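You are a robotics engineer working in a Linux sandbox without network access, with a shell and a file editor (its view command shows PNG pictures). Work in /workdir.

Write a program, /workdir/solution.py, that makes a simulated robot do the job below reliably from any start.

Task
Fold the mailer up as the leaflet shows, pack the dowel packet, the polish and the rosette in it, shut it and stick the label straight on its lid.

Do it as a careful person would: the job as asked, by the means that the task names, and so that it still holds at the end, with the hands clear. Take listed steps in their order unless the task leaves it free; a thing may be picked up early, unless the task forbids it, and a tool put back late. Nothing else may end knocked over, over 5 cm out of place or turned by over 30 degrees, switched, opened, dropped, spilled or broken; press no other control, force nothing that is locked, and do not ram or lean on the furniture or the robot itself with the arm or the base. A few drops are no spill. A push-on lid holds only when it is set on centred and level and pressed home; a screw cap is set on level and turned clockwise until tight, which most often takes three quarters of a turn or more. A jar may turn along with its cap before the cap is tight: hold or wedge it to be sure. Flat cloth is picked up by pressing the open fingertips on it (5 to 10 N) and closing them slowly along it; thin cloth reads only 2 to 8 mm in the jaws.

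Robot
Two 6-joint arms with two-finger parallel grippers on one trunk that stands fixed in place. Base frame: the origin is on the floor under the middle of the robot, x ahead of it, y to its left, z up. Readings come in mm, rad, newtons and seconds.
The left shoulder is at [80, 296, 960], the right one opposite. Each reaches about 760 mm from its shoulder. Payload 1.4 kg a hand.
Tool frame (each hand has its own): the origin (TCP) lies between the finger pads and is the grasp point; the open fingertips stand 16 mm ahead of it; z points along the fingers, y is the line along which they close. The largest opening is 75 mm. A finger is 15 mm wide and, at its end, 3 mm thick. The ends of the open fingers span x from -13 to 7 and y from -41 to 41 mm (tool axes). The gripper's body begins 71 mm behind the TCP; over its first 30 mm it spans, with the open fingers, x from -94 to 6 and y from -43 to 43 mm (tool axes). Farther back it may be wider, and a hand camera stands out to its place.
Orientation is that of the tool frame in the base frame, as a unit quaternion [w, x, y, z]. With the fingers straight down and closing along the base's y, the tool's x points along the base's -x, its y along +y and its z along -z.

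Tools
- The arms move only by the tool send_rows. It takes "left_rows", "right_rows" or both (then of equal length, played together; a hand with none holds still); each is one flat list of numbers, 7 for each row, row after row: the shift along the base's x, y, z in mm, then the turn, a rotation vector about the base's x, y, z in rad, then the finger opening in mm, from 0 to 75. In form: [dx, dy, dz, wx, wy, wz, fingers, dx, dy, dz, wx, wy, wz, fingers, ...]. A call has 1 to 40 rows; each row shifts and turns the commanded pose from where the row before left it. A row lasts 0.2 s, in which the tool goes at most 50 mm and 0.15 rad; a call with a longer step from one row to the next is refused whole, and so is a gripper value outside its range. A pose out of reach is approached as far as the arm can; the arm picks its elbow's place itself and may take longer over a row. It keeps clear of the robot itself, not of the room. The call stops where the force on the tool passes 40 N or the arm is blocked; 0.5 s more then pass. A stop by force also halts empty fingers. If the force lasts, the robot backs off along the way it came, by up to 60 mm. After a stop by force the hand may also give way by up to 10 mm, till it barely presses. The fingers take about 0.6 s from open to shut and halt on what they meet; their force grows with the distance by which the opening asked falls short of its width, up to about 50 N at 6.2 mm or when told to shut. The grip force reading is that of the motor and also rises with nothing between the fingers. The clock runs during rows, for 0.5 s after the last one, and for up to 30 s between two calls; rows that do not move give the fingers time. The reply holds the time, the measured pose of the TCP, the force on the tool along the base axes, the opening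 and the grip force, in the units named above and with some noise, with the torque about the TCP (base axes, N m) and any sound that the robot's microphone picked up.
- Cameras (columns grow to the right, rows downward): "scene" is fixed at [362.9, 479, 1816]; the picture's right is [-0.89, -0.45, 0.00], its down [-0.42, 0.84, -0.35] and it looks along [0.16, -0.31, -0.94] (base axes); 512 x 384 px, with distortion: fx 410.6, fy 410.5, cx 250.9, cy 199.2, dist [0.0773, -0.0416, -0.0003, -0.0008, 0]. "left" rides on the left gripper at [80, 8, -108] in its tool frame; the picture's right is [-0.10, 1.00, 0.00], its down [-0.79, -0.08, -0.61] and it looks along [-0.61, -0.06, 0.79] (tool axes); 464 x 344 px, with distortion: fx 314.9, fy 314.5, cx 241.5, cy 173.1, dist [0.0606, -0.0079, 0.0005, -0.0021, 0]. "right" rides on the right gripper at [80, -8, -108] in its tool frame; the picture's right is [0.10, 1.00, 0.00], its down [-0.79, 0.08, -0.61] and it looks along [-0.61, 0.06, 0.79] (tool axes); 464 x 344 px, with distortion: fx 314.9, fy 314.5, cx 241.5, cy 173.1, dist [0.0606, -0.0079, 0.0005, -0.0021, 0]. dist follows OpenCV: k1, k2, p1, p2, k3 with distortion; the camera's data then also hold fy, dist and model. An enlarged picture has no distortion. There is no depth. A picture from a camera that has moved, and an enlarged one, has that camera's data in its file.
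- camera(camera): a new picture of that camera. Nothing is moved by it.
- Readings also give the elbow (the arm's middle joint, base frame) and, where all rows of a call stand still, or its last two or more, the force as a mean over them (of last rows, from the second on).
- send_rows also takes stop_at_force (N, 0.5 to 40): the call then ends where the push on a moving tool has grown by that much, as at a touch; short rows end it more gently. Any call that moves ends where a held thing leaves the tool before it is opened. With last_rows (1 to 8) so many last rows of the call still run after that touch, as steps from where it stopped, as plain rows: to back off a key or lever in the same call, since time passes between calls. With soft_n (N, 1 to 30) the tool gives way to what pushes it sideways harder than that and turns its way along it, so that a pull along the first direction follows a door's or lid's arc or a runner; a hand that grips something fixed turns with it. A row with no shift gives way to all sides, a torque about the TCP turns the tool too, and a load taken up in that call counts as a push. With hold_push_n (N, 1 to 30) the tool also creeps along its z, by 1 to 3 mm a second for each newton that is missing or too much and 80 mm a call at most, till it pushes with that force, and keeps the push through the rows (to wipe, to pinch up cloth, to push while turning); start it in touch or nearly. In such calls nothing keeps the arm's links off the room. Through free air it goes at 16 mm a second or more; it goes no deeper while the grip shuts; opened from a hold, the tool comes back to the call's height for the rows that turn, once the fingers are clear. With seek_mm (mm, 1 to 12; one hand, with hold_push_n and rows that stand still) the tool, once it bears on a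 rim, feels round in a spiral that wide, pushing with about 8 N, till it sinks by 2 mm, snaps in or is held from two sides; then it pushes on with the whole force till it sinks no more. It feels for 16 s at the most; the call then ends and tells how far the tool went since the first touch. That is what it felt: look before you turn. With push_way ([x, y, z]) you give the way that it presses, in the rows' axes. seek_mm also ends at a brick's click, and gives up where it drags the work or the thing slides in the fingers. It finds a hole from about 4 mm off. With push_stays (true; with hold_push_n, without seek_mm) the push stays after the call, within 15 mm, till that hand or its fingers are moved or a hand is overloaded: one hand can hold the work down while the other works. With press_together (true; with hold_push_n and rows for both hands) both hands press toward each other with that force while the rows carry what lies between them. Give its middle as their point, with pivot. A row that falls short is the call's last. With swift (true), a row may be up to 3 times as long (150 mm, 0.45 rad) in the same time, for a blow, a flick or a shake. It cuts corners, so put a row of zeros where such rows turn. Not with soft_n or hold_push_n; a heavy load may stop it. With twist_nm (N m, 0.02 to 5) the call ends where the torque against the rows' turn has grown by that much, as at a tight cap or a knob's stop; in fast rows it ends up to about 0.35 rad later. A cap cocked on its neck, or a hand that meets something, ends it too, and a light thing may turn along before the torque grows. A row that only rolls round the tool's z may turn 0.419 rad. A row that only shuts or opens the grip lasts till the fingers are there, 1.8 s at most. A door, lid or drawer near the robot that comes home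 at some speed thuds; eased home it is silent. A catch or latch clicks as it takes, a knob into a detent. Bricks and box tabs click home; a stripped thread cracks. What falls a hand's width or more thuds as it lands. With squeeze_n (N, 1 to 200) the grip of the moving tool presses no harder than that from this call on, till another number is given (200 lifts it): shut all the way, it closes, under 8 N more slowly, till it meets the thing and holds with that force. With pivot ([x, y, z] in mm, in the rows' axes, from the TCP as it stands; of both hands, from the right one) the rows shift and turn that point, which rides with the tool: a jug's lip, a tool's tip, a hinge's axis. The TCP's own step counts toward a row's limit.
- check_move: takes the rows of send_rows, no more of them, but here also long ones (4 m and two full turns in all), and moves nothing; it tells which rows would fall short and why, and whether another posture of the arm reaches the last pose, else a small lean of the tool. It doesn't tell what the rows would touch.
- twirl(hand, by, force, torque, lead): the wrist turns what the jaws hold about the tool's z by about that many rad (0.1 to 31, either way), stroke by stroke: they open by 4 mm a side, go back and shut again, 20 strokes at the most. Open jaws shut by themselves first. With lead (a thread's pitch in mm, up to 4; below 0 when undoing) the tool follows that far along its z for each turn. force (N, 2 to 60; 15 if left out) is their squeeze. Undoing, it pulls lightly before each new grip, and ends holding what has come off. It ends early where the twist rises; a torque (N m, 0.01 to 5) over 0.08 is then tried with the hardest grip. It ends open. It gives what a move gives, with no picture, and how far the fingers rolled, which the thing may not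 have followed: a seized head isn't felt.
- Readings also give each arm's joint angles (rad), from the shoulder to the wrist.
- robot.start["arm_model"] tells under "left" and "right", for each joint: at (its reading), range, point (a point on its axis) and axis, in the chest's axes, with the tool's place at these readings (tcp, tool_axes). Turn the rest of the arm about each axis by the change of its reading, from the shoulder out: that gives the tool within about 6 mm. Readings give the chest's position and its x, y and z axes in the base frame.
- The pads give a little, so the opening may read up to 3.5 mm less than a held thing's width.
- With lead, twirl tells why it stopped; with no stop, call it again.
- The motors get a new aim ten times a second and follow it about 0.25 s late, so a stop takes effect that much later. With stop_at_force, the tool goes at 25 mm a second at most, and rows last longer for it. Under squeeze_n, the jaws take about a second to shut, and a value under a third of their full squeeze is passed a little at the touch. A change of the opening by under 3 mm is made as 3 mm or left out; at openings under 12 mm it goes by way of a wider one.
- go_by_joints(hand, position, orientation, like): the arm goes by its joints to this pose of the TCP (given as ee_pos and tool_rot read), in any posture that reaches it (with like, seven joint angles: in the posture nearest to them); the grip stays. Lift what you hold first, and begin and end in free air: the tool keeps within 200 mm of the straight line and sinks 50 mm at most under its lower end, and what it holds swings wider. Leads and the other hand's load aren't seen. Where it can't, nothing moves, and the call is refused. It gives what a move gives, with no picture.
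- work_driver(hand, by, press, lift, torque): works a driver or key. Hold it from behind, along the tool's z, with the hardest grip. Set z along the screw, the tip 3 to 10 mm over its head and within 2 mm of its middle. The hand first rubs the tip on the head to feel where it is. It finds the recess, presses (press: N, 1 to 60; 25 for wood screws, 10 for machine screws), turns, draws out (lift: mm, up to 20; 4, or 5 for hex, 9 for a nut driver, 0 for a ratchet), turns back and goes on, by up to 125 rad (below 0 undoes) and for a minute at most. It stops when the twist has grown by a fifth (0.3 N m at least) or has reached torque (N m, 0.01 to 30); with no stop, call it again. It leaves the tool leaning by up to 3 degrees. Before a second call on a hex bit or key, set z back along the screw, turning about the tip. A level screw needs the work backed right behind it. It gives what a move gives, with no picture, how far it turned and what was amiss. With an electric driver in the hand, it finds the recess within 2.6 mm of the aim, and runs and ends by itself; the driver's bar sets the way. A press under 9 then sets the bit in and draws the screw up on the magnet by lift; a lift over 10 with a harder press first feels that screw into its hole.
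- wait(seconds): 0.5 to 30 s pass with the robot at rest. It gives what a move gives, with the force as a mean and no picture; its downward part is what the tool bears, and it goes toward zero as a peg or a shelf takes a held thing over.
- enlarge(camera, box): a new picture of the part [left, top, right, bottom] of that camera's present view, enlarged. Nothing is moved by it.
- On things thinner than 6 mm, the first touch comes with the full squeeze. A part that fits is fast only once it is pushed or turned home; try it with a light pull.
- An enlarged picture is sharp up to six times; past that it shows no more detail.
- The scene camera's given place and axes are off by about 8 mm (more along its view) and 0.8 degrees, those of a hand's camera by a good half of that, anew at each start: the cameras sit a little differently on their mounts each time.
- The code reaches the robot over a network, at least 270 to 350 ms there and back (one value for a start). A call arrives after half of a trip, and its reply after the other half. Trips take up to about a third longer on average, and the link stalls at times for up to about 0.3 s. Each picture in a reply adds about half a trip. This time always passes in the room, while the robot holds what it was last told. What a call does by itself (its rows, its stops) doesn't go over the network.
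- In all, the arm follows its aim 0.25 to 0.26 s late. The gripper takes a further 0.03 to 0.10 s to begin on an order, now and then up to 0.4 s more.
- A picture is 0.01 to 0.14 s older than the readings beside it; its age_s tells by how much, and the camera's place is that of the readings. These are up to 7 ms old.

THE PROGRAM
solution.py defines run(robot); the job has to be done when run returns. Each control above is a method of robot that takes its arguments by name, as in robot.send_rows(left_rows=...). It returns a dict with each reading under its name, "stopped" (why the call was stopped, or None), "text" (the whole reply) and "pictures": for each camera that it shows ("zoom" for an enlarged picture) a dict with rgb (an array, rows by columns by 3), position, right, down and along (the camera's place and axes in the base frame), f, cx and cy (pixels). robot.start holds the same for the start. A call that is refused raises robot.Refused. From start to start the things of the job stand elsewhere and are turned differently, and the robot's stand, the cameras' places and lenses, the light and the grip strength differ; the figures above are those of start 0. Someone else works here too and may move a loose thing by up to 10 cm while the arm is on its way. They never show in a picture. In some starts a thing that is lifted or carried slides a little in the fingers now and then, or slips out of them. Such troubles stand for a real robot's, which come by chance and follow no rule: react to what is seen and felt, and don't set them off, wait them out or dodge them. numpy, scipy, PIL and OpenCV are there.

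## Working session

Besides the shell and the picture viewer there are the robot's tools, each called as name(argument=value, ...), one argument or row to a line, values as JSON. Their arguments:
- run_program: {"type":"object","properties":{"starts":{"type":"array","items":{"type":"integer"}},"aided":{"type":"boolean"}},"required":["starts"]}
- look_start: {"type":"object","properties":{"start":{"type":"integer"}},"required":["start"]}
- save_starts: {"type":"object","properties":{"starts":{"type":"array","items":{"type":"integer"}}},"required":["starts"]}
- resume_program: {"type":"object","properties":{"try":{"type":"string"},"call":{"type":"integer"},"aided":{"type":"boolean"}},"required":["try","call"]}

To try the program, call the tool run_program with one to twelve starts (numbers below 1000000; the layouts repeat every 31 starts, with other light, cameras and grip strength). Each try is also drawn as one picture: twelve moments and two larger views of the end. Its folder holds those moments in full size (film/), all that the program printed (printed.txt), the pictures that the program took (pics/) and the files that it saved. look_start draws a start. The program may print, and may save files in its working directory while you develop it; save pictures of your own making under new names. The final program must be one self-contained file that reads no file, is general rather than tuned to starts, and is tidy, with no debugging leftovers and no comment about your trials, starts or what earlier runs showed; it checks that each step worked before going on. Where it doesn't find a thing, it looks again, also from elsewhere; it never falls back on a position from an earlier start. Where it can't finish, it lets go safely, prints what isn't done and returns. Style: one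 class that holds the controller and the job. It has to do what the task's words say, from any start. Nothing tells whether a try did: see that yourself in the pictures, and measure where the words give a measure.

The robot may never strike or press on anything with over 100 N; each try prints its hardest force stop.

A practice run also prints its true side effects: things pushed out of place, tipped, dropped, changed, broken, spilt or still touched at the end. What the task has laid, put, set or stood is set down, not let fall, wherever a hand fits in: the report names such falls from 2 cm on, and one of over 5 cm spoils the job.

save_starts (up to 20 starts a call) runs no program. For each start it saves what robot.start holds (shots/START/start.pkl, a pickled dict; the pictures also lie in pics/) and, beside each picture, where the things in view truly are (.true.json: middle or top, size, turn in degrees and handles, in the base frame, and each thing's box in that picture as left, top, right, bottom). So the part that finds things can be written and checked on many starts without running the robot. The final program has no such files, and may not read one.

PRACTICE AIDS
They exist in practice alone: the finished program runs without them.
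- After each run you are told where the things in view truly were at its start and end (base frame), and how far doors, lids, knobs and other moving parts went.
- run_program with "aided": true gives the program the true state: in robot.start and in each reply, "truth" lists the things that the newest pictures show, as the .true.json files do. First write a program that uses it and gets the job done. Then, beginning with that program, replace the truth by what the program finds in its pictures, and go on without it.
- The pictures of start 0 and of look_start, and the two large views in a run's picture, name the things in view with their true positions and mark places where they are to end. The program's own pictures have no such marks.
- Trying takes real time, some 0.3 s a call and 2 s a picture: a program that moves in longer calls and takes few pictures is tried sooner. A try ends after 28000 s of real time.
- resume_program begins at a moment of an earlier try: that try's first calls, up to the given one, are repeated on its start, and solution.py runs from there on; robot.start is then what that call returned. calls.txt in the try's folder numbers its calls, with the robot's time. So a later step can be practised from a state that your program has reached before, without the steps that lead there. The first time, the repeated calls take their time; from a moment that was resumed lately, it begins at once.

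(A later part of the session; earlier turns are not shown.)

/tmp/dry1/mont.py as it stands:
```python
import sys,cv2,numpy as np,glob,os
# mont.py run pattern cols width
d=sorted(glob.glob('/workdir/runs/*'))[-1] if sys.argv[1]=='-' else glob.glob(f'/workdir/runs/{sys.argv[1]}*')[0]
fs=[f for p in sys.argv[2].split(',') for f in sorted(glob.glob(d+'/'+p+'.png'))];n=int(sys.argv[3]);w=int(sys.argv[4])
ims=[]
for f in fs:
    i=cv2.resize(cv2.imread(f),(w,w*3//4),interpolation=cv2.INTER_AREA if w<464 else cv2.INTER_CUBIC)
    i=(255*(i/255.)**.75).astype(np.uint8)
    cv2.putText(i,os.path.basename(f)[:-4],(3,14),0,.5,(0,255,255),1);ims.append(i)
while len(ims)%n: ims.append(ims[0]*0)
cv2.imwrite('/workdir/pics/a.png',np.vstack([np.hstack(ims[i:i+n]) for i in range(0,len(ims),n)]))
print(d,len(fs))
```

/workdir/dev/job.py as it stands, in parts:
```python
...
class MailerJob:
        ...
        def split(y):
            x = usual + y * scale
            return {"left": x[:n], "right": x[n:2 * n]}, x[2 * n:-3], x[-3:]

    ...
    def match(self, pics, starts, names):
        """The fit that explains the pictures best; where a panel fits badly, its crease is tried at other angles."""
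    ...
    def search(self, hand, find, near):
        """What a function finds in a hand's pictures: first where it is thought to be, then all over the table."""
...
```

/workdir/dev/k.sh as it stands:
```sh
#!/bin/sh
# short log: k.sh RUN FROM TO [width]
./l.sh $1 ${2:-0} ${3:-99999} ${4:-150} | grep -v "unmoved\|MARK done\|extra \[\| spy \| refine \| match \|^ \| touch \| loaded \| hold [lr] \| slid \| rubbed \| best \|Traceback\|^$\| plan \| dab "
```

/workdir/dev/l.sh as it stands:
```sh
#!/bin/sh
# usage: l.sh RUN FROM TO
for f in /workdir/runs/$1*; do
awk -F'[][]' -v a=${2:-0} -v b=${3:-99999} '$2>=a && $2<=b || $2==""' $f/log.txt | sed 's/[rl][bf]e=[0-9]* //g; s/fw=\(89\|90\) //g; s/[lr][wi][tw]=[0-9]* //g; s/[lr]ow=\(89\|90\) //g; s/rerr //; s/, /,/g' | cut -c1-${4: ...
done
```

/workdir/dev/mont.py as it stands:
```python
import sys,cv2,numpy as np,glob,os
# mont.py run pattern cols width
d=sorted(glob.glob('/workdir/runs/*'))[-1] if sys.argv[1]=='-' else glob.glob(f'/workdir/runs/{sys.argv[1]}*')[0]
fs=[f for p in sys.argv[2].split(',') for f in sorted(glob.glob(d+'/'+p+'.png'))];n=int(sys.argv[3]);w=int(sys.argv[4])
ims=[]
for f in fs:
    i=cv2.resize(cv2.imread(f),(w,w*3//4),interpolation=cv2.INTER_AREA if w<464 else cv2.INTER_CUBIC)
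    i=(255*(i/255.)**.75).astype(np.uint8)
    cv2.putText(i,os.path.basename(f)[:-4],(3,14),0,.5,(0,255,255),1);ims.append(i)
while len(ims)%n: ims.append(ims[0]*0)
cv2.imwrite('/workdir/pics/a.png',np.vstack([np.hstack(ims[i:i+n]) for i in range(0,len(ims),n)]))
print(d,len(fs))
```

```bash
cd /workdir/dev; ls /workdir/runs/104_start79/p07[2-5]*.png /workdir/runs/104_start79/p08[12]*.png /workdir/runs/104_start79/p10[0-4]*.png| xargs -n1 basename | tr '\n' ' '; ./l.sh 104_start79 725 751 210 | grep -v "^ \|^$" | cut -c1-170; sed -n '/def roll_work/,/^    def /p' src/60_fold.py
```

```text
p0725s.png p0728l.png p0733r.png p0751s.png p0820s.png p0821s.png p0822s.png p0823s.png p0824s.png p0826r.png p0828s.png p1001l.png p1003l.png p1005s.png p1007l.png p1015s.png p1017l.png p1023r.png p1024s.png p1044s.png [725] match 1 77.2 267.9 []
[725] seen [467.9,192.9,286.6] fw=81 bw=86 l=18 rw=64 low=18 row=20 | true low=16 lw=0 (([466.0,199.0,743.0],-73.0),([462.0,198.0,741.0],-73.0)) 1.7
[725] MARK set the back wall upright t 2378.3 cpu 428 11:34
[725] fold roll the left outer wall -6.7
[725] fold roll the right outer wall 3.6
[725] plan right (3.9761904761904763,-4,0,-51,1) 3.6 [-43.1,-4.2,7.4] [0.1,0.6,-0.8] [-1.0,0.2,-0.0] 36.0 15.0
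[728] refine left [-0.4,0.3,0.6] 109.5 217
[730] hold l tipM [-45.2,-11.6,1.5] err [-2.1,-7.4,-6.0] 1.5 F [-1.6,-1.1,17.0] g 35.8
[733] refine right [-0.3,0.4,-0.4] 57.9 127
[735] [17] plan [ 0.  -0.  -0.1] extra [0. 0. 0.] r tipM [113.1,-2.4,31.1] err [5.5,1.6,0.0] 0.7 F [2.6,-4.1,4.5] g 73.9
[736] [35] plan [-0.2  0.   0.4] extra [-1.1  0.7 -0.6] r tipM [99.8,-6.4,41.9] err [-2.2,-2.4,-5.3] 0.6 F [0.5,-1.0,-1.2] g 73.9
[737] [53] plan [-0.8  0.   0.6] extra [-0.1 -0.3  0.5] r tipM [92.3,-6.0,54.5] err [-1.8,-2.0,-4.4] 0.9 F [0.3,1.6,-3.2] g 74.1
[738] [71] plan [-1.4  0.   0.5] extra [ 0.6 -1.   1.3] r tipM [90.3,-5.4,57.9] err [3.7,-1.4,-8.3] 1.5 F [1.0,2.5,-2.3] g 74.2
[739] [89] plan [-2.  0.  0.] extra [ 0.7 -1.5  2.1] r tipM [79.2,-6.3,63.1] err [8.4,-2.3,-7.2] 1.5 F [6.2,-4.4,1.6] g 74.2
[740] [89] plan [-2.  0.  0.] extra [-1.2  0.3  1.4] r tipM [76.1,-6.0,66.1] err [5.4,-2.0,-4.2] 1.1 F [4.1,-1.3,-4.1] g 74.6
[741] [89,72,3] plan [-2.  0. -0.] extra [0. 0. 0.] r tipM [74.7,-2.3,61.7] err [-1.1,1.7,1.8] 0.9 F [2.2,-0.1,-1.2] g 49.1
[742] [89,74,17] plan [-2.   0.  -0.5] extra [ 0.3 -0.5  0.2] r tipM [73.5,-2.5,56.6] err [-0.3,1.5,1.7] 0.6 F [2.8,-0.8,0.9] g 49.1
[743] [89,75,30] plan [-1.8  0.  -0.9] extra [ 0.3 -0.7  0.2] r tipM [74.6,-6.4,44.5] err [1.6,-2.5,-4.8] 1.0 F [2.4,-1.4,-0.1] g 49.1
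[744] [89,77,43] plan [-1.3  0.  -1.2] extra [ 0.4 -0.7  0.6] r tipM [76.9,-7.2,32.9] err [3.2,-3.2,-5.3] 1.6 F [3.1,-2.5,2.3] g 46.2
[745] [89,78,57] plan [-0.7  0.  -1.3] extra [ 0.1 -0.6  0.9] r tipM [77.3,-6.7,32.4] err [1.2,-2.7,4.3] 1.5 F [2.0,-4.8,7.2] g 41.4
[746] [89,80,70] plan [-0.   0.  -1.2] extra [-0.8  1.6 -1.1] r tipM [82.0,0.2,32.5] err [2.0,4.2,12.9] 1.6 F [2.8,-7.0,8.9] g 33.6
[747] [89,80,70] plan [-0.   0.  -1.2] extra [-1.1  2.  -2. ] r tipM [80.3,-0.7,32.1] err [0.3,3.3,12.4] 1.5 F [3.9,-5.3,10.7] g 33.6
[748] STOPPED stopped in row 13 (right hand): the held thing left the tool; the commanded pose is now the measured one
[750] pinched r tipM [89.8,-3.0,29.9] err [-2.4,-0.2,-0.1] 0.7 F [-1.0,0.1,-0.3] g 5.1
[751] peek fw=73 bw=75 low=17 | in ([468.0,201.0,743.0],-71.0)
TimeoutError: tries crease the right outer wall
    def roll_work(self, angles, side):
        """One finger raises a creased side wall and backs it, while the other pushes its inner part over and down."""
        s, names = SIDES[side], [f"{side} {part}" for part in ("outer wall", "wall top", "inner wall")]
        outer, top, inner = (angles[name] for name in names)
        # The two upper creases' angles, the pad's distance from the last one, the hand's least tilt, the push.
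        steps = [*np.linspace((top, inner, 36, 10, 0), (80, 70, 41, 10, 2.3), 6),
                 (76, 86, 38, 5, 2.4), (68, 104, 32, 0, 2.4), (64, 116, 27, 0, 2.4)]

        def script(across, flatter, lean, flip):
            way, steep = [], np.interp(top + inner, (55, 80), (60, 50)) - flatter
            for angle in np.linspace(outer - 3, 89, 5):
                R = pusher(-s * X, np.interp(angle, (40, 80), (45, steep)), lean, flip)
                pad, normal = touching({**angles, names[0]: angle}, names[0], vec(s * 133, across, 0), R, -flip)
                way.append(stop(pad + flip * 37 * R[:, 1], R, 74, {names[0]: angle}, normal * (angle - outer) / 35))
            for *folds, reach, least, push in steps:
                folds, point = dict(zip(names, (89, *folds))), vec(s * (153 + reach), across, 0)
                x, _, z = placed({**angles, **folds}, names[2], point)
                slant = max(least, heading((96 - s * x, z - 41)))
                R = pusher(-s * X, slant, lean, flip)
                pad, normal = touching({**angles, **folds}, names[2], point, R, flip)
                opening = (max(95 - s * pad[0], 0) + 1) / cos(slant)
                way.append(stop(pad - flip * opening / 2 * R[:, 1], R, opening, folds, normal * push - 2 * s * X))
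            first = way[0]
            start = [stop(first["tip"] + 8 * s * X - back * first["R"][:, 2], first["R"], 74) for back in (50, 0)]
            return start + way + [stop(way[-1]["tip"] - 55 * R[:, 2], R, 24, folds)]

        choices = [(lean / 14 + abs(y) / 12 + flatter / 2, y, flatter, -s * lean, flip) for y, flatter, lean, flip in
                   product((-24, -12, -4, 4, 12, 20), (0, 5), (5, 15, 25, 35, 43, 51), (1, -1))]
        return self.lay_out(angles, row_and_ears(side), script, choices, *self.holds(angles, self.base_area((-10 * s, -70 * s))))

    def tuck_work(self, angles, top):
```

```bash
cd /workdir/dev; python3 mont.py 104_start79 'p0725s,p0733r,p0751s,p0826r,p1023r,p1044s' 3 512; cat > /tmp/f6.py <<'E'
import glob,re,sys
for d in sorted(glob.glob('/workdir/runs/10[234]_start*')):
    L=open(d+'/log.txt').read().split('\n');on=None;seen=''
    for i,l in enumerate(L):
        if ' seen ' in l:
            if on and 'plan' in on: print(d.split('/')[-1].replace('start',''),on['s'],on['plan'],on['pre'],'z',on.get('z'),'g',on.get('g'),'->',re.findall(on['s']+r'ow=(\d+)',l.split('|')[0]) or 'LOCK')
            on=None;seen=l
        if '] fold roll the ' in l:
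            s=l.split('fold roll the ')[1][0];a,b=seen.split('| true');v={k:x for k,x in re.findall(r'(\w+)=(-?\d+)',a)};v.update({k:x for k,x in re.findall(r'(\w+)=(-?\d+)',b)})
            on=dict(s=s,pre=' '.join(f'{k}={v.get(k)}' for k in ('fw','bw',s+'fe',s+'be',s+'ow',s+'wt',s+'iw') if k in v))
        if on and '] plan ' in l: on['plan']=l.split()[2][0]+' '+re.search(r'\((.*?)\)',l).group(1).split(',',1)[1].replace(' ','')
        if on and ' pinched ' in l: on.setdefault('g',[]).append(round(float(l.split()[-1])))
        if on and 'extra' in l and re.match(r'\[\d+\] \[89, \d+, \d+\]',l): on.setdefault('z',[]).append(round(float(re.findall(r'err \[(.*?)\]',l)[0].split(', ')[2])))
E
python3 /tmp/f6.py | tr -d "'" | sed 's/, /,/g'
```

```text
/workdir/runs/104_start79 6Traceback (most recent call last):
  File "/tmp/f6.py", line 11, in <module>
    if on and '] plan ' in l: on['plan']=l.split()[2][0]+' '+re.search(r'\((.*?)\)',l).group(1).split(',',1)[1].replace(' ','')
                                                             ^^^^^^^^^^^^^^^^^^^^^^^^^^^^^^^
AttributeError: 'NoneType' object has no attribute 'group'
```

View /workdir/pics/a.png

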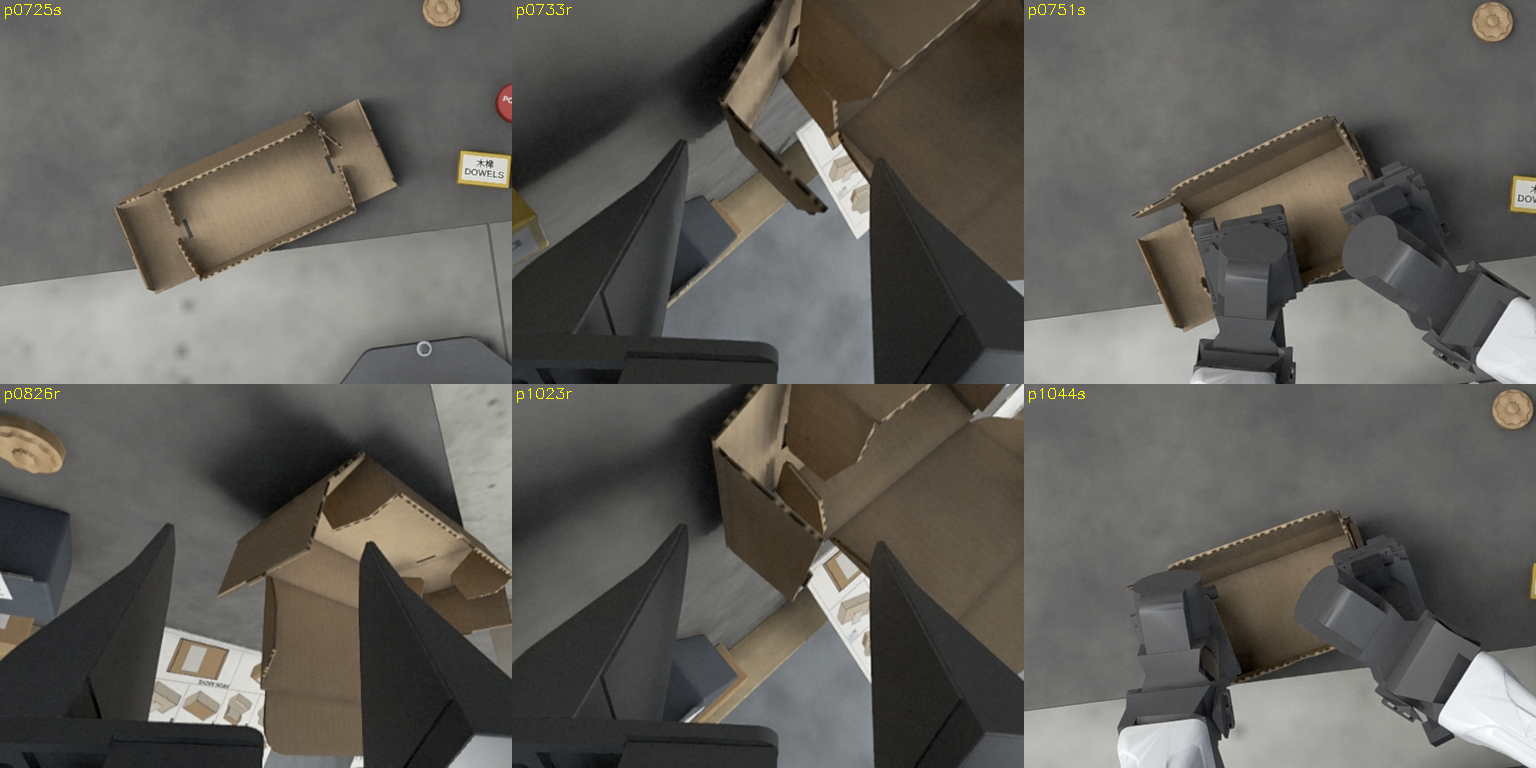

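```bash
cd /workdir/dev; ./k.sh 104_start79 330 465 170 | grep "seen\|peek\|MARK\|target\|STOP" | sed 's/((.*//' | head -24; ./l.sh 104_start79 369 425 200 | grep "\] plan"; sed -i "s/if on and '\] plan ' in l:/if on and re.match(r'\\\\[\\\\d+\\\\] plan ',l):/" /tmp/f6.py; python3 /tmp/f6.py | tr -d "'" | sed 's/, /,/g'
```

```text
[331] seen [482.5,216.0,79.9] fw=84 bw=65 l=22 | true rbe=-4 l=19 t=0 
[331] MARK turn in the left back ear t 1076.3 cpu 226 11:07
[349] peek fw=68 rbe=-4 bw=67 low=0 | in ([473.0,222.0,743.0],80.0)
[354] seen [482.7,216.3,79.9] fw=70 bw=63 l=24 | true rbe=-4 bw=67 l=19 t=0 
[354] MARK turn in the left front ear t 1144.5 cpu 232 11:09
[355] target [437.7,141.3,252.4] 95.3 ('left',24,[438.0,141.0,252.0],[-30.0,-66.0,34.0])
[369] seen [420.3,144.3,252.2] fw=83 bw=70 l=20 | true 
[369] MARK relocated t 1248.0 cpu 312 11:13
[393] peek fw=82 bw=59 low=0 rw=103 | in ([424.0,152.0,743.0],-103.0)
[400] seen [426.0,148.3,257.0] fw=83 bw=65 l=20 rw=58 | true fw=82 bw=64 l=18 rw=57 t=0 
[400] MARK turn in the right back ear t 1339.7 cpu 320 11:15
[420] peek fw=71 bw=64 low=0 | in ([424.0,152.0,743.0],-103.0)
[425] seen [425.9,148.1,257.0] fw=72 bw=66 l=18 rw=58 | true 
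[425] MARK turn in the right front ear t 1422.6 cpu 324 11:16
[440] peek l=18 rw=57 | in ([424.0,152.0,743.0],-103.0)
[445] seen [426.0,148.2,257.0] fw=72 bw=78 l=19 rw=58 | true 
[445] MARK set the back wall upright t 1479.8 cpu 330 11:17
[459] peek fw=92 | in ([424.0,152.0,743.0],-103.0)
[465] seen [426.0,148.2,257.0] fw=83 bw=78 l=19 rw=58 | true 
[465] MARK set the front wall upright t 1544.2 cpu 334 11:19
[369] plan right (0.8666666666666667,42,(0,30),0) 2.1 [-32.8,14.6,7.3] [-0.1,0.6,-0.8] [-1.0,-0.2,0.0] 36.0 15.0
[381] [0,70] plan [ 0. -0.  0.] extra [0. 0. 0.] r tipM [125.2,81.3,22.5] err [4.5,9.0,2.9] 0.9 F [3.2,1.9,2.0] g 0.0
[382] [18,76] plan [-0.3 -1.1  0.3] extra [-1.6 -0.6 -1.2] r tipM [124.5,60.2,24.5] err [2.0,2.1,-0.1] 0.8 F [4.1,3.1,1.8] g 0.0
[383] [35,75] plan [-0.7 -0.9  0.2] extra [-2.1 -0.7 -1.5] r tipM [125.8,51.0,24.4] err [5.0,2.5,-2.8] 0.9 F [6.3,3.5,1.2] g 0.0
[384] [53,74] plan [-0.9 -0.7  0.2] extra [-2.5 -0.8 -1.4] r tipM [120.0,29.7,22.6] err [4.3,-10.4,-7.4] 2.7 F [3.5,0.7,-1.0] g 0.0
[385] [53,74] plan [-0.9 -0.7  0.2] extra [-2.6 -0.  -1. ] r tipM [118.1,27.1,22.5] err [2.4,-12.9,-7.5] 2.9 F [4.3,-0.4,-1.6] g 0.0
[386] [70,72] plan [-1.1 -0.4  0.1] extra [-2.2  1.  -0.3] r tipM [108.9,35.3,29.6] err [1.7,1.7,-3.0] 0.3 F [1.8,2.0,-1.3] g 0.0
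[387] [88,71] plan [-1.2 -0.   0. ] extra [-1.7  0.6  0.6] r tipM [101.8,33.5,31.4] err [4.4,2.9,-3.0] 1.1 F [5.2,-0.6,0.0] g 0.0
[388] [105,68] plan [-1.1  0.3 -0.1] extra [-2.1  0.2  0.8] r tipM [95.3,35.4,32.3] err [8.2,3.8,-3.3] 1.7 F [7.2,-0.7,0.0] g 0.0
[389] [123,65] plan [-1.   0.6 -0.3] extra [-3.   0.   0.1] r tipM [82.1,37.5,32.4] err [5.1,1.7,-3.0] 1.1 F [6.7,-0.6,0.4] g 0.0
[390] [140,62] plan [-0.7  0.8 -0.4] extra [-3.  -0.1 -0. ] r tipM [62.0,42.9,40.2] err [-6.5,0.3,6.7] 1.8 F [4.2,-1.2,1.2] g 0.0
[391] [158,60] plan [-0.4  0.9 -0.5] extra [-2.7  0.1 -0.5] r tipM [56.0,53.5,36.6] err [-6.2,2.7,7.0] 1.9 F [3.6,-1.3,0.8] g 0.0
[392] [158,60] plan [-0.4  0.9 -0.5] extra [-2.2 -0.1 -0.8] r tipM [52.6,49.5,37.8] err [-9.6,-1.2,8.2] 2.2 F [2.2,-0.2,0.3] g 0.0
[400] plan right (0.8666666666666667,42,(0,0),180) 12.6 [-31.8,0.7,5.7] [0.0,0.4,-0.9] [-1.0,0.0,0.0] 62.0 15.0
[410] [0,83] plan [0. 0. 0.] extra [0. 0. 0.] r tipM [120.9,-63.0,24.6] err [0.2,0.2,0.4] 0.2 F [0.8,-2.3,1.3] g 0.0
[411] [18,89] plan [-0.3  1.1  0. ] extra [-0.2  0.  -0.2] r tipM [120.8,-49.2,25.1] err [-0.4,0.0,-0.5] 0.2 F [1.4,-2.0,-0.1] g 0.0
[412] [35,87] plan [-0.7  0.9  0. ] extra [ 0.1 -0.1  0.1] r tipM [119.7,-44.5,25.2] err [0.6,-3.9,-0.9] 0.8 F [1.4,-2.8,1.2] g 0.0
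[413] [53,86] plan [-0.9  0.7  0.1] extra [ 0.   0.4 -0. ] r tipM [115.4,-36.0,25.1] err [1.4,-3.0,-1.8] 0.6 F [1.7,-3.1,1.1] g 0.0
[414] [70,84] plan [-1.1  0.4  0. ] extra [-0.1  0.6  0.1] r tipM [106.9,-23.8,29.1] err [0.4,3.5,1.0] 0.5 F [1.6,-2.0,0.7] g 0.0
[415] [88,83] plan [-1.2  0.   0. ] extra [-0.3  0.3 -0.1] r tipM [95.7,-22.0,30.7] err [-1.4,2.2,1.5] 0.7 F [1.8,-0.4,0.8] g 0.0
[416] [105,80] plan [-1.1 -0.3 -0.1] extra [-0.2  0.1 -0.1] r tipM [86.3,-24.3,30.8] err [-1.1,0.4,0.2] 0.2 F [2.9,-0.6,0.6] g 0.0
[417] [123,77] plan [-1.  -0.6 -0.1] extra [0.2 0.  0.1] r tipM [78.6,-29.6,30.9] err [0.9,-1.0,-0.5] 0.3 F [2.7,0.1,0.9] g 0.0
[418] [140,74] plan [-0.7 -0.9 -0.2] extra [-0.   0.2 -0. ] r tipM [69.8,-37.5,29.7] err [1.0,-1.8,-1.2] 0.5 F [2.8,0.1,1.5] g 0.0
[419] [158,73] plan [-0.4 -1.  -0.3] extra [-0.1  0.3  0. ] r tipM [63.8,-45.9,27.0] err [1.5,-1.3,-1.8] 0.6 F [2.6,-0.1,1.6] g 0.0
[425] plan right (0.0,'right',-10,50,1) 12.2 [-126.2,-4.6,4.5] [0.2,-0.0,-1.0] [-0.0,-1.0,-0.0] 62.0 15.0
102_36 l l -24,0,25,-1 fw=78 bw=79 lfe=85 lbe=81 low=21 lwt=72 liw=5 z [1,1,2,3,-2,1] g [9,9,8] -> [89]
102_36 r r -4,0,-43,1 fw=88 bw=89 rfe=94 rbe=82 row=18 rwt=73 riw=8 z [-9,-7,-8,-8] g None -> [32]
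102_51 l l -12,0,35,-1 fw=82 bw=78 lfe=86 lbe=84 low=17 lwt=72 liw=4 z [2,2,3,-1,-3,0] g [8,9,8,8,8] -> [55]
102_51 l l -12,0,35,-1 fw=81 bw=81 lfe=87 lbe=85 low=55 lwt=76 liw=30 z [2,1,-1,0,-3,-2] g [9,9,8] -> [89]
102_51 r r -4,0,-43,1 fw=88 bw=87 rfe=87 rbe=99 row=22 rwt=69 riw=2 z None g None -> [27]
102_51 r r 4,0,-51,1 fw=88 bw=88 rfe=88 rbe=99 row=27 rwt=58 z [-14,0] g None -> [26]
102_54 l l 4,0,25,-1 fw=85 bw=77 lfe=86 lbe=84 low=22 lwt=72 liw=5 z [1,2,2,1,0,0] g [9,9,8] -> [89]
102_54 r r -24,0,-25,1 fw=88 bw=89 rfe=87 rbe=92 row=15 rwt=73 riw=9 z [1,-1,0,2,-2,3,1] g [21,14,8] -> [89]
102_59 l l -4,0,43,-1 fw=83 bw=79 lfe=85 lbe=85 low=15 lwt=72 liw=5 z [1,2,3,1,2,1] g [9] -> [89]
102_59 r r 4,0,-43,1 fw=88 bw=86 rfe=94 rbe=95 row=21 rwt=72 riw=3 z None g None -> [27]
102_59 r r 12,0,-51,1 fw=88 bw=87 rfe=94 rbe=95 row=27 rwt=86 riw=91 z [0] g None -> [15]
102_66 l l 12,0,35,-1 fw=82 bw=79 lfe=83 lbe=85 low=19 lwt=73 liw=8 z [0,1,2,0,2,-1] g [9,9,9] -> [89]
102_66 r r -12,0,-35,1 fw=88 bw=87 rfe=81 rbe=87 row=16 rwt=73 riw=6 z [-8,-7,-10,-10] g None -> [39]
102_69 l l -4,0,25,-1 fw=79 bw=86 lfe=83 lbe=84 low=20 lwt=73 liw=3 z [-1,1,3,2,-2,3,1] g [9,9,8,8,9] -> [89]
102_69 r r -4,0,-25,1 fw=81 bw=88 rfe=74 rbe=88 row=33 rwt=67 riw=2 z [-1,2,10,-3,0,4,2,1] g [12] -> [89]
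102_71 l l -12,0,25,-1 fw=80 bw=77 lfe=82 lbe=89 low=19 lwt=73 liw=10 z [4,3,2,2,1,0,0] g [9,8,8,8,8] -> [85]
102_71 l l 4,0,35,-1 fw=80 bw=80 lfe=88 lbe=88 low=85 lwt=63 liw=64 z [7,7,0,-2,-4,-4,-3,-3] g [9,8,9] -> [89]
102_71 r r -12,0,-35,1 fw=88 bw=89 rfe=84 rbe=86 row=18 rwt=73 riw=7 z [0,-10,-7,-3,7,15,14,16,16] g [52] -> [57]
102_71 r r 4,0,-43,1 fw=88 bw=89 rfe=85 rbe=86 row=53 rwt=25 riw=74 z [0,-1,0,0,0,-5,-4] g [9,8,8,8,8] -> [51]
102_71 r r 4,0,-43,1 fw=88 bw=89 rfe=85 rbe=86 row=52 rwt=28 riw=70 z [3,2,-3,-2,0,-1] g [8,8,8,8,8] -> [51]
102_71 r r -4,0,-43,1 fw=88 bw=89 rfe=85 rbe=86 row=51 rwt=28 riw=70 z [2,1,-1,0,-3,0] g [8,8,8,8,8] -> [92]
102_71 r r -4,0,-43,1 fw=88 bw=90 rfe=89 rbe=89 row=92 rwt=76 riw=29 z [6,-2,-4,-3,-4,-3,-4] g [9,9,8,8,9] -> [93]
102_74 l l -4,0,35,-1 fw=78 bw=79 lfe=80 lbe=86 low=21 lwt=72 liw=3 z [2,2,1,1,0,0] g [9,9,9,9] -> [89]
102_74 r r 4,0,-51,1 fw=90 bw=88 rfe=89 rbe=90 row=19 rwt=73 riw=6 z [-12,-11,-4,-6,-6,0,7,7,11,10] g [30] -> [27]
103_53 l l 12,0,35,-1 fw=80 bw=80 lfe=85 lbe=80 low=19 lwt=72 liw=5 z [2,2,3,3,0,-2,-5] g [9] -> [89]
103_53 r r -4,0,-25,1 fw=89 bw=88 rfe=97 rbe=81 row=19 rwt=72 riw=3 z [3,0,-1,3,6,2,-1] g [22,9] -> [89]
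103_54 l l -4,0,25,-1 fw=77 bw=82 lfe=91 lbe=90 low=16 lwt=72 liw=5 z [0,0,2,0,0,-1] g [9,8,8,8,8,8] -> [89]
103_54 r r -4,0,-25,1 fw=80 bw=81 rfe=78 rbe=93 row=22 rwt=69 riw=3 z [0,0,1,8,0,4,-2] g [19,8] -> [89]
103_54 l l -12,0,25,-1 fw=87 bw=88 lfe=89 lbe=91 low=54 lwt=78 liw=38 z [0,1,1,-1,-1,-2,-2] g [9] -> [89]
103_59 l l 4,0,25,-1 fw=79 bw=74 lfe=74 lbe=84 low=18 lwt=72 liw=4 z [2,1,0,0,0,3,1] g [8,8,8,8,8,8] -> [89]
103_59 r r -4,0,-25,1 fw=80 bw=80 rfe=89 rbe=95 row=18 rwt=70 riw=3 z [2,1,0,7,2,1] g [9] -> [89]
103_59 l l 20,0,43,-1 fw=88 bw=87 lfe=84 lbe=84 low=51 lwt=58 liw=60 z [14,14] g None -> [54]
103_59 l l -4,0,35,-1 fw=88 bw=94 lfe=85 lbe=85 low=52 lwt=53 liw=67 z [2,0,0,0,-1,-1] g [9] -> [89]
103_63 l l -4,0,25,-1 fw=82 bw=77 lfe=83 lbe=88 low=19 lwt=72 liw=3 z [1,1,0,2,0,-2] g [9,9] -> [89]
103_63 r r 4,0,-43,1 fw=90 bw=90 rfe=83 rbe=83 row=17 rwt=72 riw=6 z [-4,-3,-2,4,9,5,3] g [21,9] -> [89]
103_75 l l -24,0,25,-1 fw=86 bw=79 lfe=83 lbe=87 low=20 lwt=70 liw=6 z [2,1,1,2,2,-2] g [9] -> [89]
103_75 r r -4,0,-35,1 fw=89 bw=88 rfe=92 rbe=93 row=18 rwt=72 riw=4 z [-3,-2,-2,3,8,6,4] g [21,8] -> [89]
103_76 r r 4,0,-51,1 fw=84 bw=73 rfe=87 rbe=86 row=17 rwt=71 riw=8 z [-1,2,8,14,13,7,-2] g [9,9,9,9,9,9] -> [89]
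103_76 l l 4,0,25,-1 fw=84 bw=82 lfe=88 lbe=84 low=19 lwt=72 liw=5 z [3,0,0,0,0,1] g [17,8] -> [89]
103_76 r r 20,0,-35,1 fw=88 bw=88 rfe=87 rbe=84 row=33 rwt=78 riw=44 z [7,-2,-7,-6,-1,1] g [9] -> [89]
103_77 l l -4,0,35,-1 fw=90 bw=81 lfe=93 lbe=83 low=22 lwt=72 liw=5 z [0,1,2,1,1,3,0] g [18,15,8] -> [89]
103_77 r r -4,0,-35,1 fw=89 bw=88 rfe=87 rbe=86 row=17 rwt=74 riw=6 z [2,1,2,2,-1,4,2] g [22,17,16,8] -> [89]
103_80 l l -12,0,25,-1 fw=82 bw=79 lfe=87 lbe=82 low=19 lwt=73 liw=9 z [0,0,3,0,0,-2] g [9] -> [89]
103_80 r r -12,0,-25,1 fw=89 bw=88 rfe=87 rbe=89 row=18 rwt=69 riw=8 z [4,2,-1,1,4,3,0] g [21,9] -> [89]
104_78 l l -4,0,35,-1 fw=80 bw=76 lfe=80 lbe=83 low=17 lwt=73 liw=9 z [0,2,6,9,2,3,-4] g [8,8,8,8,8,8] -> [89]
104_78 r r -4,0,-25,1 fw=81 bw=85 rfe=76 rbe=82 row=17 rwt=72 riw=6 z [0,3,9,9] g None -> [44]
104_78 r r -4,0,-25,1 fw=89 bw=88 rfe=85 rbe=83 row=44 rwt=67 riw=10 z [-4,1,0,2,4,3,0] g [19,8] -> [89]
104_79 r r -4,0,-51,1 fw=81 bw=86 rfe=87 rbe=94 row=20 rwt=72 riw=3 z [2,2,-5,-5,4,13,12] g [5,5,5,5,5,5] -> [49]
104_79 l l -4,0,15,-1 fw=73 bw=66 lfe=88 lbe=87 low=20 lwt=73 liw=7 z [2,2,4,7,13,11,4,2] g [26,22,21,17,15,10] -> [89]
104_79 r r -12,0,-35,1 fw=83 bw=78 rfe=85 rbe=85 row=22 rwt=69 riw=2 z [6,2,-4,-5,5,12,11] g [5,5,5,5,5,5] -> [33]
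104_79 r r -4,0,-51,1 fw=81 bw=81 rfe=80 rbe=87 row=33 rwt=86 riw=97 z None g None -> [50]
104_81 l l -4,0,25,-1 fw=80 bw=78 lfe=85 lbe=86 low=18 lwt=73 liw=7 z [0,1,3,4,0,-2,-3] g [8,8,8,8,8,8] -> [89]
104_81 r r -12,0,-25,1 fw=79 bw=81 rfe=92 rbe=84 row=17 rwt=73 riw=8 z None g None -> [15]
104_81 r r 12,0,-43,1 fw=79 bw=80 rfe=89 rbe=82 row=17 rwt=74 riw=6 z [4,3,6,6,-3,-5,-7] g [9] -> [89]
104_81 l l -24,0,15,-1 fw=90 bw=96 lfe=98 lbe=98 low=19 lwt=84 liw=76 z [3,0,-1,0,-2,-2,-2] g [7,8,7,8,7,8] -> [47]
104_81 l l -4,0,25,-1 fw=90 bw=96 lfe=98 lbe=98 low=44 lwt=87 liw=93 z [1,0,0,-2,-1,-2,-1] g [23,22,22,21,21,21] -> [48]
104_81 l l 12,0,35,-1 fw=89 bw=97 lfe=98 lbe=98 low=45 lwt=85 liw=95 z [2,-1,0,-2,-2,-2,-3] g [23,22,22,22,22,22] -> [47]
104_81 l l 12,0,35,-1 fw=88 bw=88 lfe=103 lbe=103 low=45 lwt=85 liw=96 z [5,-1,-1,-1,-2,-3,-4] g [7,7,7,7,7,7] -> [47]
104_81 l l -4,0,25,-1 fw=89 bw=97 lfe=108 lbe=110 low=45 lwt=85 liw=96 z [6,0,0,-1,-2,-3,-2] g [8,8,8,7,7,7] -> [47]
104_83 l l -24,0,25,-1 fw=82 bw=79 lfe=86 lbe=89 low=22 lwt=72 liw=3 z [2,0,1,2,-1,-1] g [9] -> [89]
104_83 r r -12,0,-25,1 fw=88 bw=88 rfe=97 rbe=92 row=22 rwt=72 riw=3 z [-1,0,0,3,5,-2] g [22,8] -> [89]
104_87 l l 20,0,43,-1 fw=83 bw=81 lfe=90 lbe=87 low=24 lwt=72 liw=3 z [2,2,3,5,3,-2] g [9] -> [89]
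104_87 r r 4,0,-51,1 fw=89 bw=88 rfe=93 rbe=92 row=20 rwt=73 riw=1 z [-7,0,1,5,7,6,0] g [9] -> [89]
104_88 l l -4,0,25,-1 fw=79 bw=79 lfe=85 lbe=91 low=27 lwt=69 liw=2 z [2,2,1,0,-1,0,-2] g [9,8,9] -> [89]
104_88 r r -4,0,-25,1 fw=88 bw=88 rfe=85 rbe=91 row=21 rwt=71 riw=3 z [0,-1,-2,3,4,2,2] g [21,8] -> [89]
104_89 l l -4,0,25,-1 fw=84 bw=75 lfe=89 lbe=90 low=21 lwt=72 liw=5 z [1,2,3,1,0,0,-1] g [9,9] -> [89]
104_89 r r 4,0,-51,1 fw=89 bw=88 rfe=87 rbe=89 row=19 rwt=73 riw=7 z [-4,-3,0,5,7,3,4] g [23,9] -> [89]
104_95 l l -4,0,25,-1 fw=81 bw=85 lfe=82 lbe=83 low=24 lwt=72 liw=1 z [3,2,1,1,0,-1] g [9,8] -> [89]
104_95 r r -4,0,-25,1 fw=89 bw=88 rfe=96 rbe=91 row=24 rwt=69 riw=3 z [2,2,0,2,4,2,-2] g [22,13,8] -> [89]
```

```bash
cd /workdir/dev; ./l.sh 104_start81 795 1112 400 | grep "seen\|MARK [a-z]* the\|FAIL\|eased\|pinched\|sound\|click" | sed 's/((.*//; s/err.*g / g /' | cut -c1-210 | head -50; ls /workdir/runs/104_start81/p0[89]*.png /workdir/runs/104_start81/p1[01]*.png| xargs -n1 basename | sed 's/.png//' | tr '\n' ' '
```

```text
[796] eased l tipM [-92.6,-10.1,12.1]  g 15.4
[798] pinched l tipM [-93.9,-10.5,18.5]  g 8.4
[802] eased l tipM [-92.3,-11.5,12.4]  g 14.7
[804] pinched l tipM [-93.6,-10.5,19.9]  g 8.4
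[809] eased l tipM [-92.2,-12.8,11.3]  g 14.3
[811] pinched l tipM [-93.3,-10.9,19.8]  g 8.4
[815] eased l tipM [-94.8,-12.9,11.5]  g 13.3
[817] pinched l tipM [-93.2,-10.6,19.4]  g 8.4
[821] eased l tipM [-94.1,-13.4,11.7]  g 15.4
[823] pinched l tipM [-93.3,-9.0,20.0]  g 8.4
[827] eased l tipM [-93.6,-11.2,13.0]  g 14.3
[838] seen [430.1,197.1,-103.3] fw=80 bw=87 l=2 row=17 | true fw=79 bw=81 low=85 lw=-1 l=11 t=-7 
[838] MARK roll the left outer wall t 2771.6 cpu 372 11:43
[849] FAILURE the mailer has been moved ['fold_tray','fold_once','carry_out','refine','check_unmoved']
[855] seen [435.9,216.9,-106.5] fw=79 bw=87 l=2 row=15 | true fw=79 row=17 bw=80 l=11 rw=1 t=-7 
[888] pinched r tipM [84.0,12.2,23.6]  g 8.8
[890] TEXT heard: click
[891] eased r tipM [83.1,9.8,15.4]  g 15.7
[906] seen [441.6,223.7,-107.6] fw=88 bw=93 l=3 low=56 | true fw=88 lw=-1 l=11 rw=1 t=-7 
[906] MARK roll the right outer wall t 3000.9 cpu 408 11:48
[919] seen [411.4,132.9,-62.8] fw=91 bw=95 l=1 low=55 | true low=53 lw=-1 
[949] seen [423.9,130.9,-65.7] bw=95 l=1 low=55 | true fw=88 bw=88 l=11 rw=1 t=-7 
[988] seen [425.2,132.9,-65.0] fw=91 bw=96 l=-12 low=54 | true bw=88 low=52 lw=-1 l=-1 rw=1 t=-9 
[988] MARK lean the lid back t 3320.0 cpu 511 11:56
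[1009] seen [425.9,132.1,-64.9] fw=91 bw=96 l=-12 low=30 | true bw=88 low=28 lw=-1 l=-1 t=-9 
[1046] seen [434.2,126.8,-65.8] bw=96 l=-12 low=25 | true low=19 lw=-1 
[1071] pinched l tipM [-86.6,-25.0,29.0]  g 7.3
[1075] eased l tipM [-88.9,-29.8,18.4]  g 13.6
[1077] pinched l tipM [-87.3,-23.3,25.5]  g 7.7
[1081] eased l tipM [-90.8,-23.6,17.5]  g 13.6
[1083] pinched l tipM [-86.8,-24.3,25.2]  g 7.3
[1087] eased l tipM [-88.6,-26.7,17.2]  g 13.3
[1089] pinched l tipM [-87.9,-23.5,25.4]  g 8.0
[1093] eased l tipM [-90.9,-24.7,17.2]  g 14.3
[1095] pinched l tipM [-87.1,-24.1,25.3]  g 7.3
[1099] eased l tipM [-87.5,-24.3,16.9]  g 12.9
[1101] pinched l tipM [-86.0,-23.4,25.7]  g 8.0
[1105] eased l tipM [-87.7,-23.6,17.0]  g 14.0
[1112] seen [437.8,119.9,-67.2] bw=96 l=-12 low=47 | true low=44 lw=-1 
[1112] MARK roll the left outer wall t 3698.0 cpu 540 12:06
p0805s p0812s p0818s p0824s p0834s p0836l p0838l p0841l p0842s p0847r p0848s p0852s p0855r p0859l p0867r p0868s p0889s p0898s p0899s p0900s p0901s p0902s p0904l p0906l p0908s p0910l p0919s p0921r p0925l p0926s p0937s p0944s p0946l p0949l p0953l p0958r p0962s p0964s p0966s p0968s p0970s p0972s p0974s p0975s p0982s p0983s p0984s p0985s p0986s p0988l p0992r p0996l p0999s p1005s p1007l p1009l p1012r p1020l p1038s p1046s p1048r p1055l p1056s p1072s p1078s p1084s p1090s p1096s p1102s p1112s p1114r p1119l p1120s p1137s p1141s p1145s p1149s p1153s p1157s p1165s p1167r p1173l p1190s p1194s p1198s 
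```

```bash
cd /workdir/dev; python3 mont.py 104_start81 'p0834s,p0838l,p0904l,p0906l,p0946l,p0949l' 3 512; ./l.sh 104_start81 838 1046 300 | grep "fold \|\] plan\|match\|refine\|peek" | grep -v extra | cut -c1-150 | head -60
```

```text
/workdir/runs/104_start81 6
[838] match 3 56.7 658.5 ['left outer wall']
[838] fold roll the right outer wall 6.6
[838] plan right (2.7857142857142856,-12,0,-25,1) 6.6 [-53.6,-7.6,6.1] [0.3,0.4,-0.9] [-0.3,0.9,0.3] 0.0 15.0
[841] refine left [-1.0,-0.1,-1.3] 57.0 146
[847] refine right [1.2,-1.8,-2.8] 50.4 199
[849] FAILURE the mailer has been moved ['fold_tray','fold_once','carry_out','refine','check_unmoved']
[852] match 1 73.1 241.5 ['right wing','right outer wall','left inner wall','right inner wall']
[855] match 2 64.9 545.9 []
[855] fold roll the right outer wall 4.7
[855] plan right (4.071428571428571,12,0,-43,1) 4.7 [-89.7,-24.0,42.0] [0.0,0.3,-0.9] [-1.0,0.0,0.0] 26.0 0.0
[859] refine left [3.6,-0.8,-0.7] 64.1 136
[867] refine right [4.3,-2.3,-3.4] 50.5 142
[889] peek | in ([443.0,212.0,747.0],-107.0)
[902] match 1 66.4 170.8 ['right outer wall','right inner wall','left wing','right wing','left outer wall','left inner wall']
[904] match 2 63.2 486.0 ['right inner wall','back wall']
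[906] match 3 77.4 902.7 []
[906] fold turn in the left back ear None
[906] fold turn in the left front ear -9.0
[910] refine left [0.1,-2.2,0.0] 91.5 129
[919] match 1 69.9 198.0 []
[919] fold turn in the left back ear -4.3
[919] plan left (3.3666666666666667,42,(15,35),225) -4.3 [89.7,-18.0,42.0] [0.0,0.5,-0.9] [-1.0,0.0,0.0] 26.0 0.0
[921] refine right [-1.1,-0.9,-1.9] 80.6 141
[925] refine left [-1.4,-1.4,0.5] 48.4 170
[937] peek lw=-1 | in ([453.0,101.0,743.0],-69.0)
[944] match 1 69.8 197.4 ['left back ear']
[946] match 2 67.2 344.5 ['left back ear']
[949] match 3 63.8 739.2 ['left back ear','back wall']
[949] fold lean the lid back 11.1
[949] plan right (1.125,45,40,0,-1) 11.1 [-22.0,-51.6,42.0] [0.8,0.0,-0.6] [0.0,1.0,0.0] 26.0 0.0
[953] refine left [1.5,0.5,-3.3] 77.3 120
[958] refine right [2.4,-1.7,0.2] 104.7 155
[975] peek bw=86 low=52 l=-8 rw=1 t=-9 | in ([430.0,128.0,743.0],-65.0)
[986] match 1 78.5 269.0 ['lid']
[988] match 2 77.6 572.3 []
[988] fold turn in the left front ear -0.1
[988] plan left (2.0,55,(-20,-20),0) -0.1 [45.8,-2.2,6.5] [0.1,0.5,-0.9] [-0.8,0.5,0.2] 0.0 15.0
[992] refine right [-2.2,-2.5,-0.3] 86.6 115
[996] refine left [-1.1,0.3,0.2] 104.4 176
[999] peek bw=88 low=23 | in ([430.0,128.0,743.0],-65.0)
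[1005] match 1 69.7 239.4 ['left front ear']
[1007] match 2 62.4 447.4 ['left front ear']
[1009] match 3 75.3 797.8 ['left front ear']
[1009] fold turn in the left front ear 6.2
[1009] plan left (1.0,55,(0,0),45) 6.2 [89.7,12.0,42.0] [0.0,0.6,-0.8] [-1.0,0.0,0.0] 26.0 0.0
[1012] refine right [-0.8,-0.6,-1.5] 28.2 65
[1020] refine left [-0.2,0.2,-3.5] 97.3 174
[1038] peek low=18 | in ([442.0,111.0,746.0],-65.0)
[1046] match 1 78.3 288.1 []
[1046] fold roll the left outer wall -3.7
[1046] plan left (3.071428571428571,-24,0,15,-1) -3.7 [89.7,-24.0,42.0] [0.0,0.4,-0.9] [-1.0,0.0,0.0] 26.0 0.0
```

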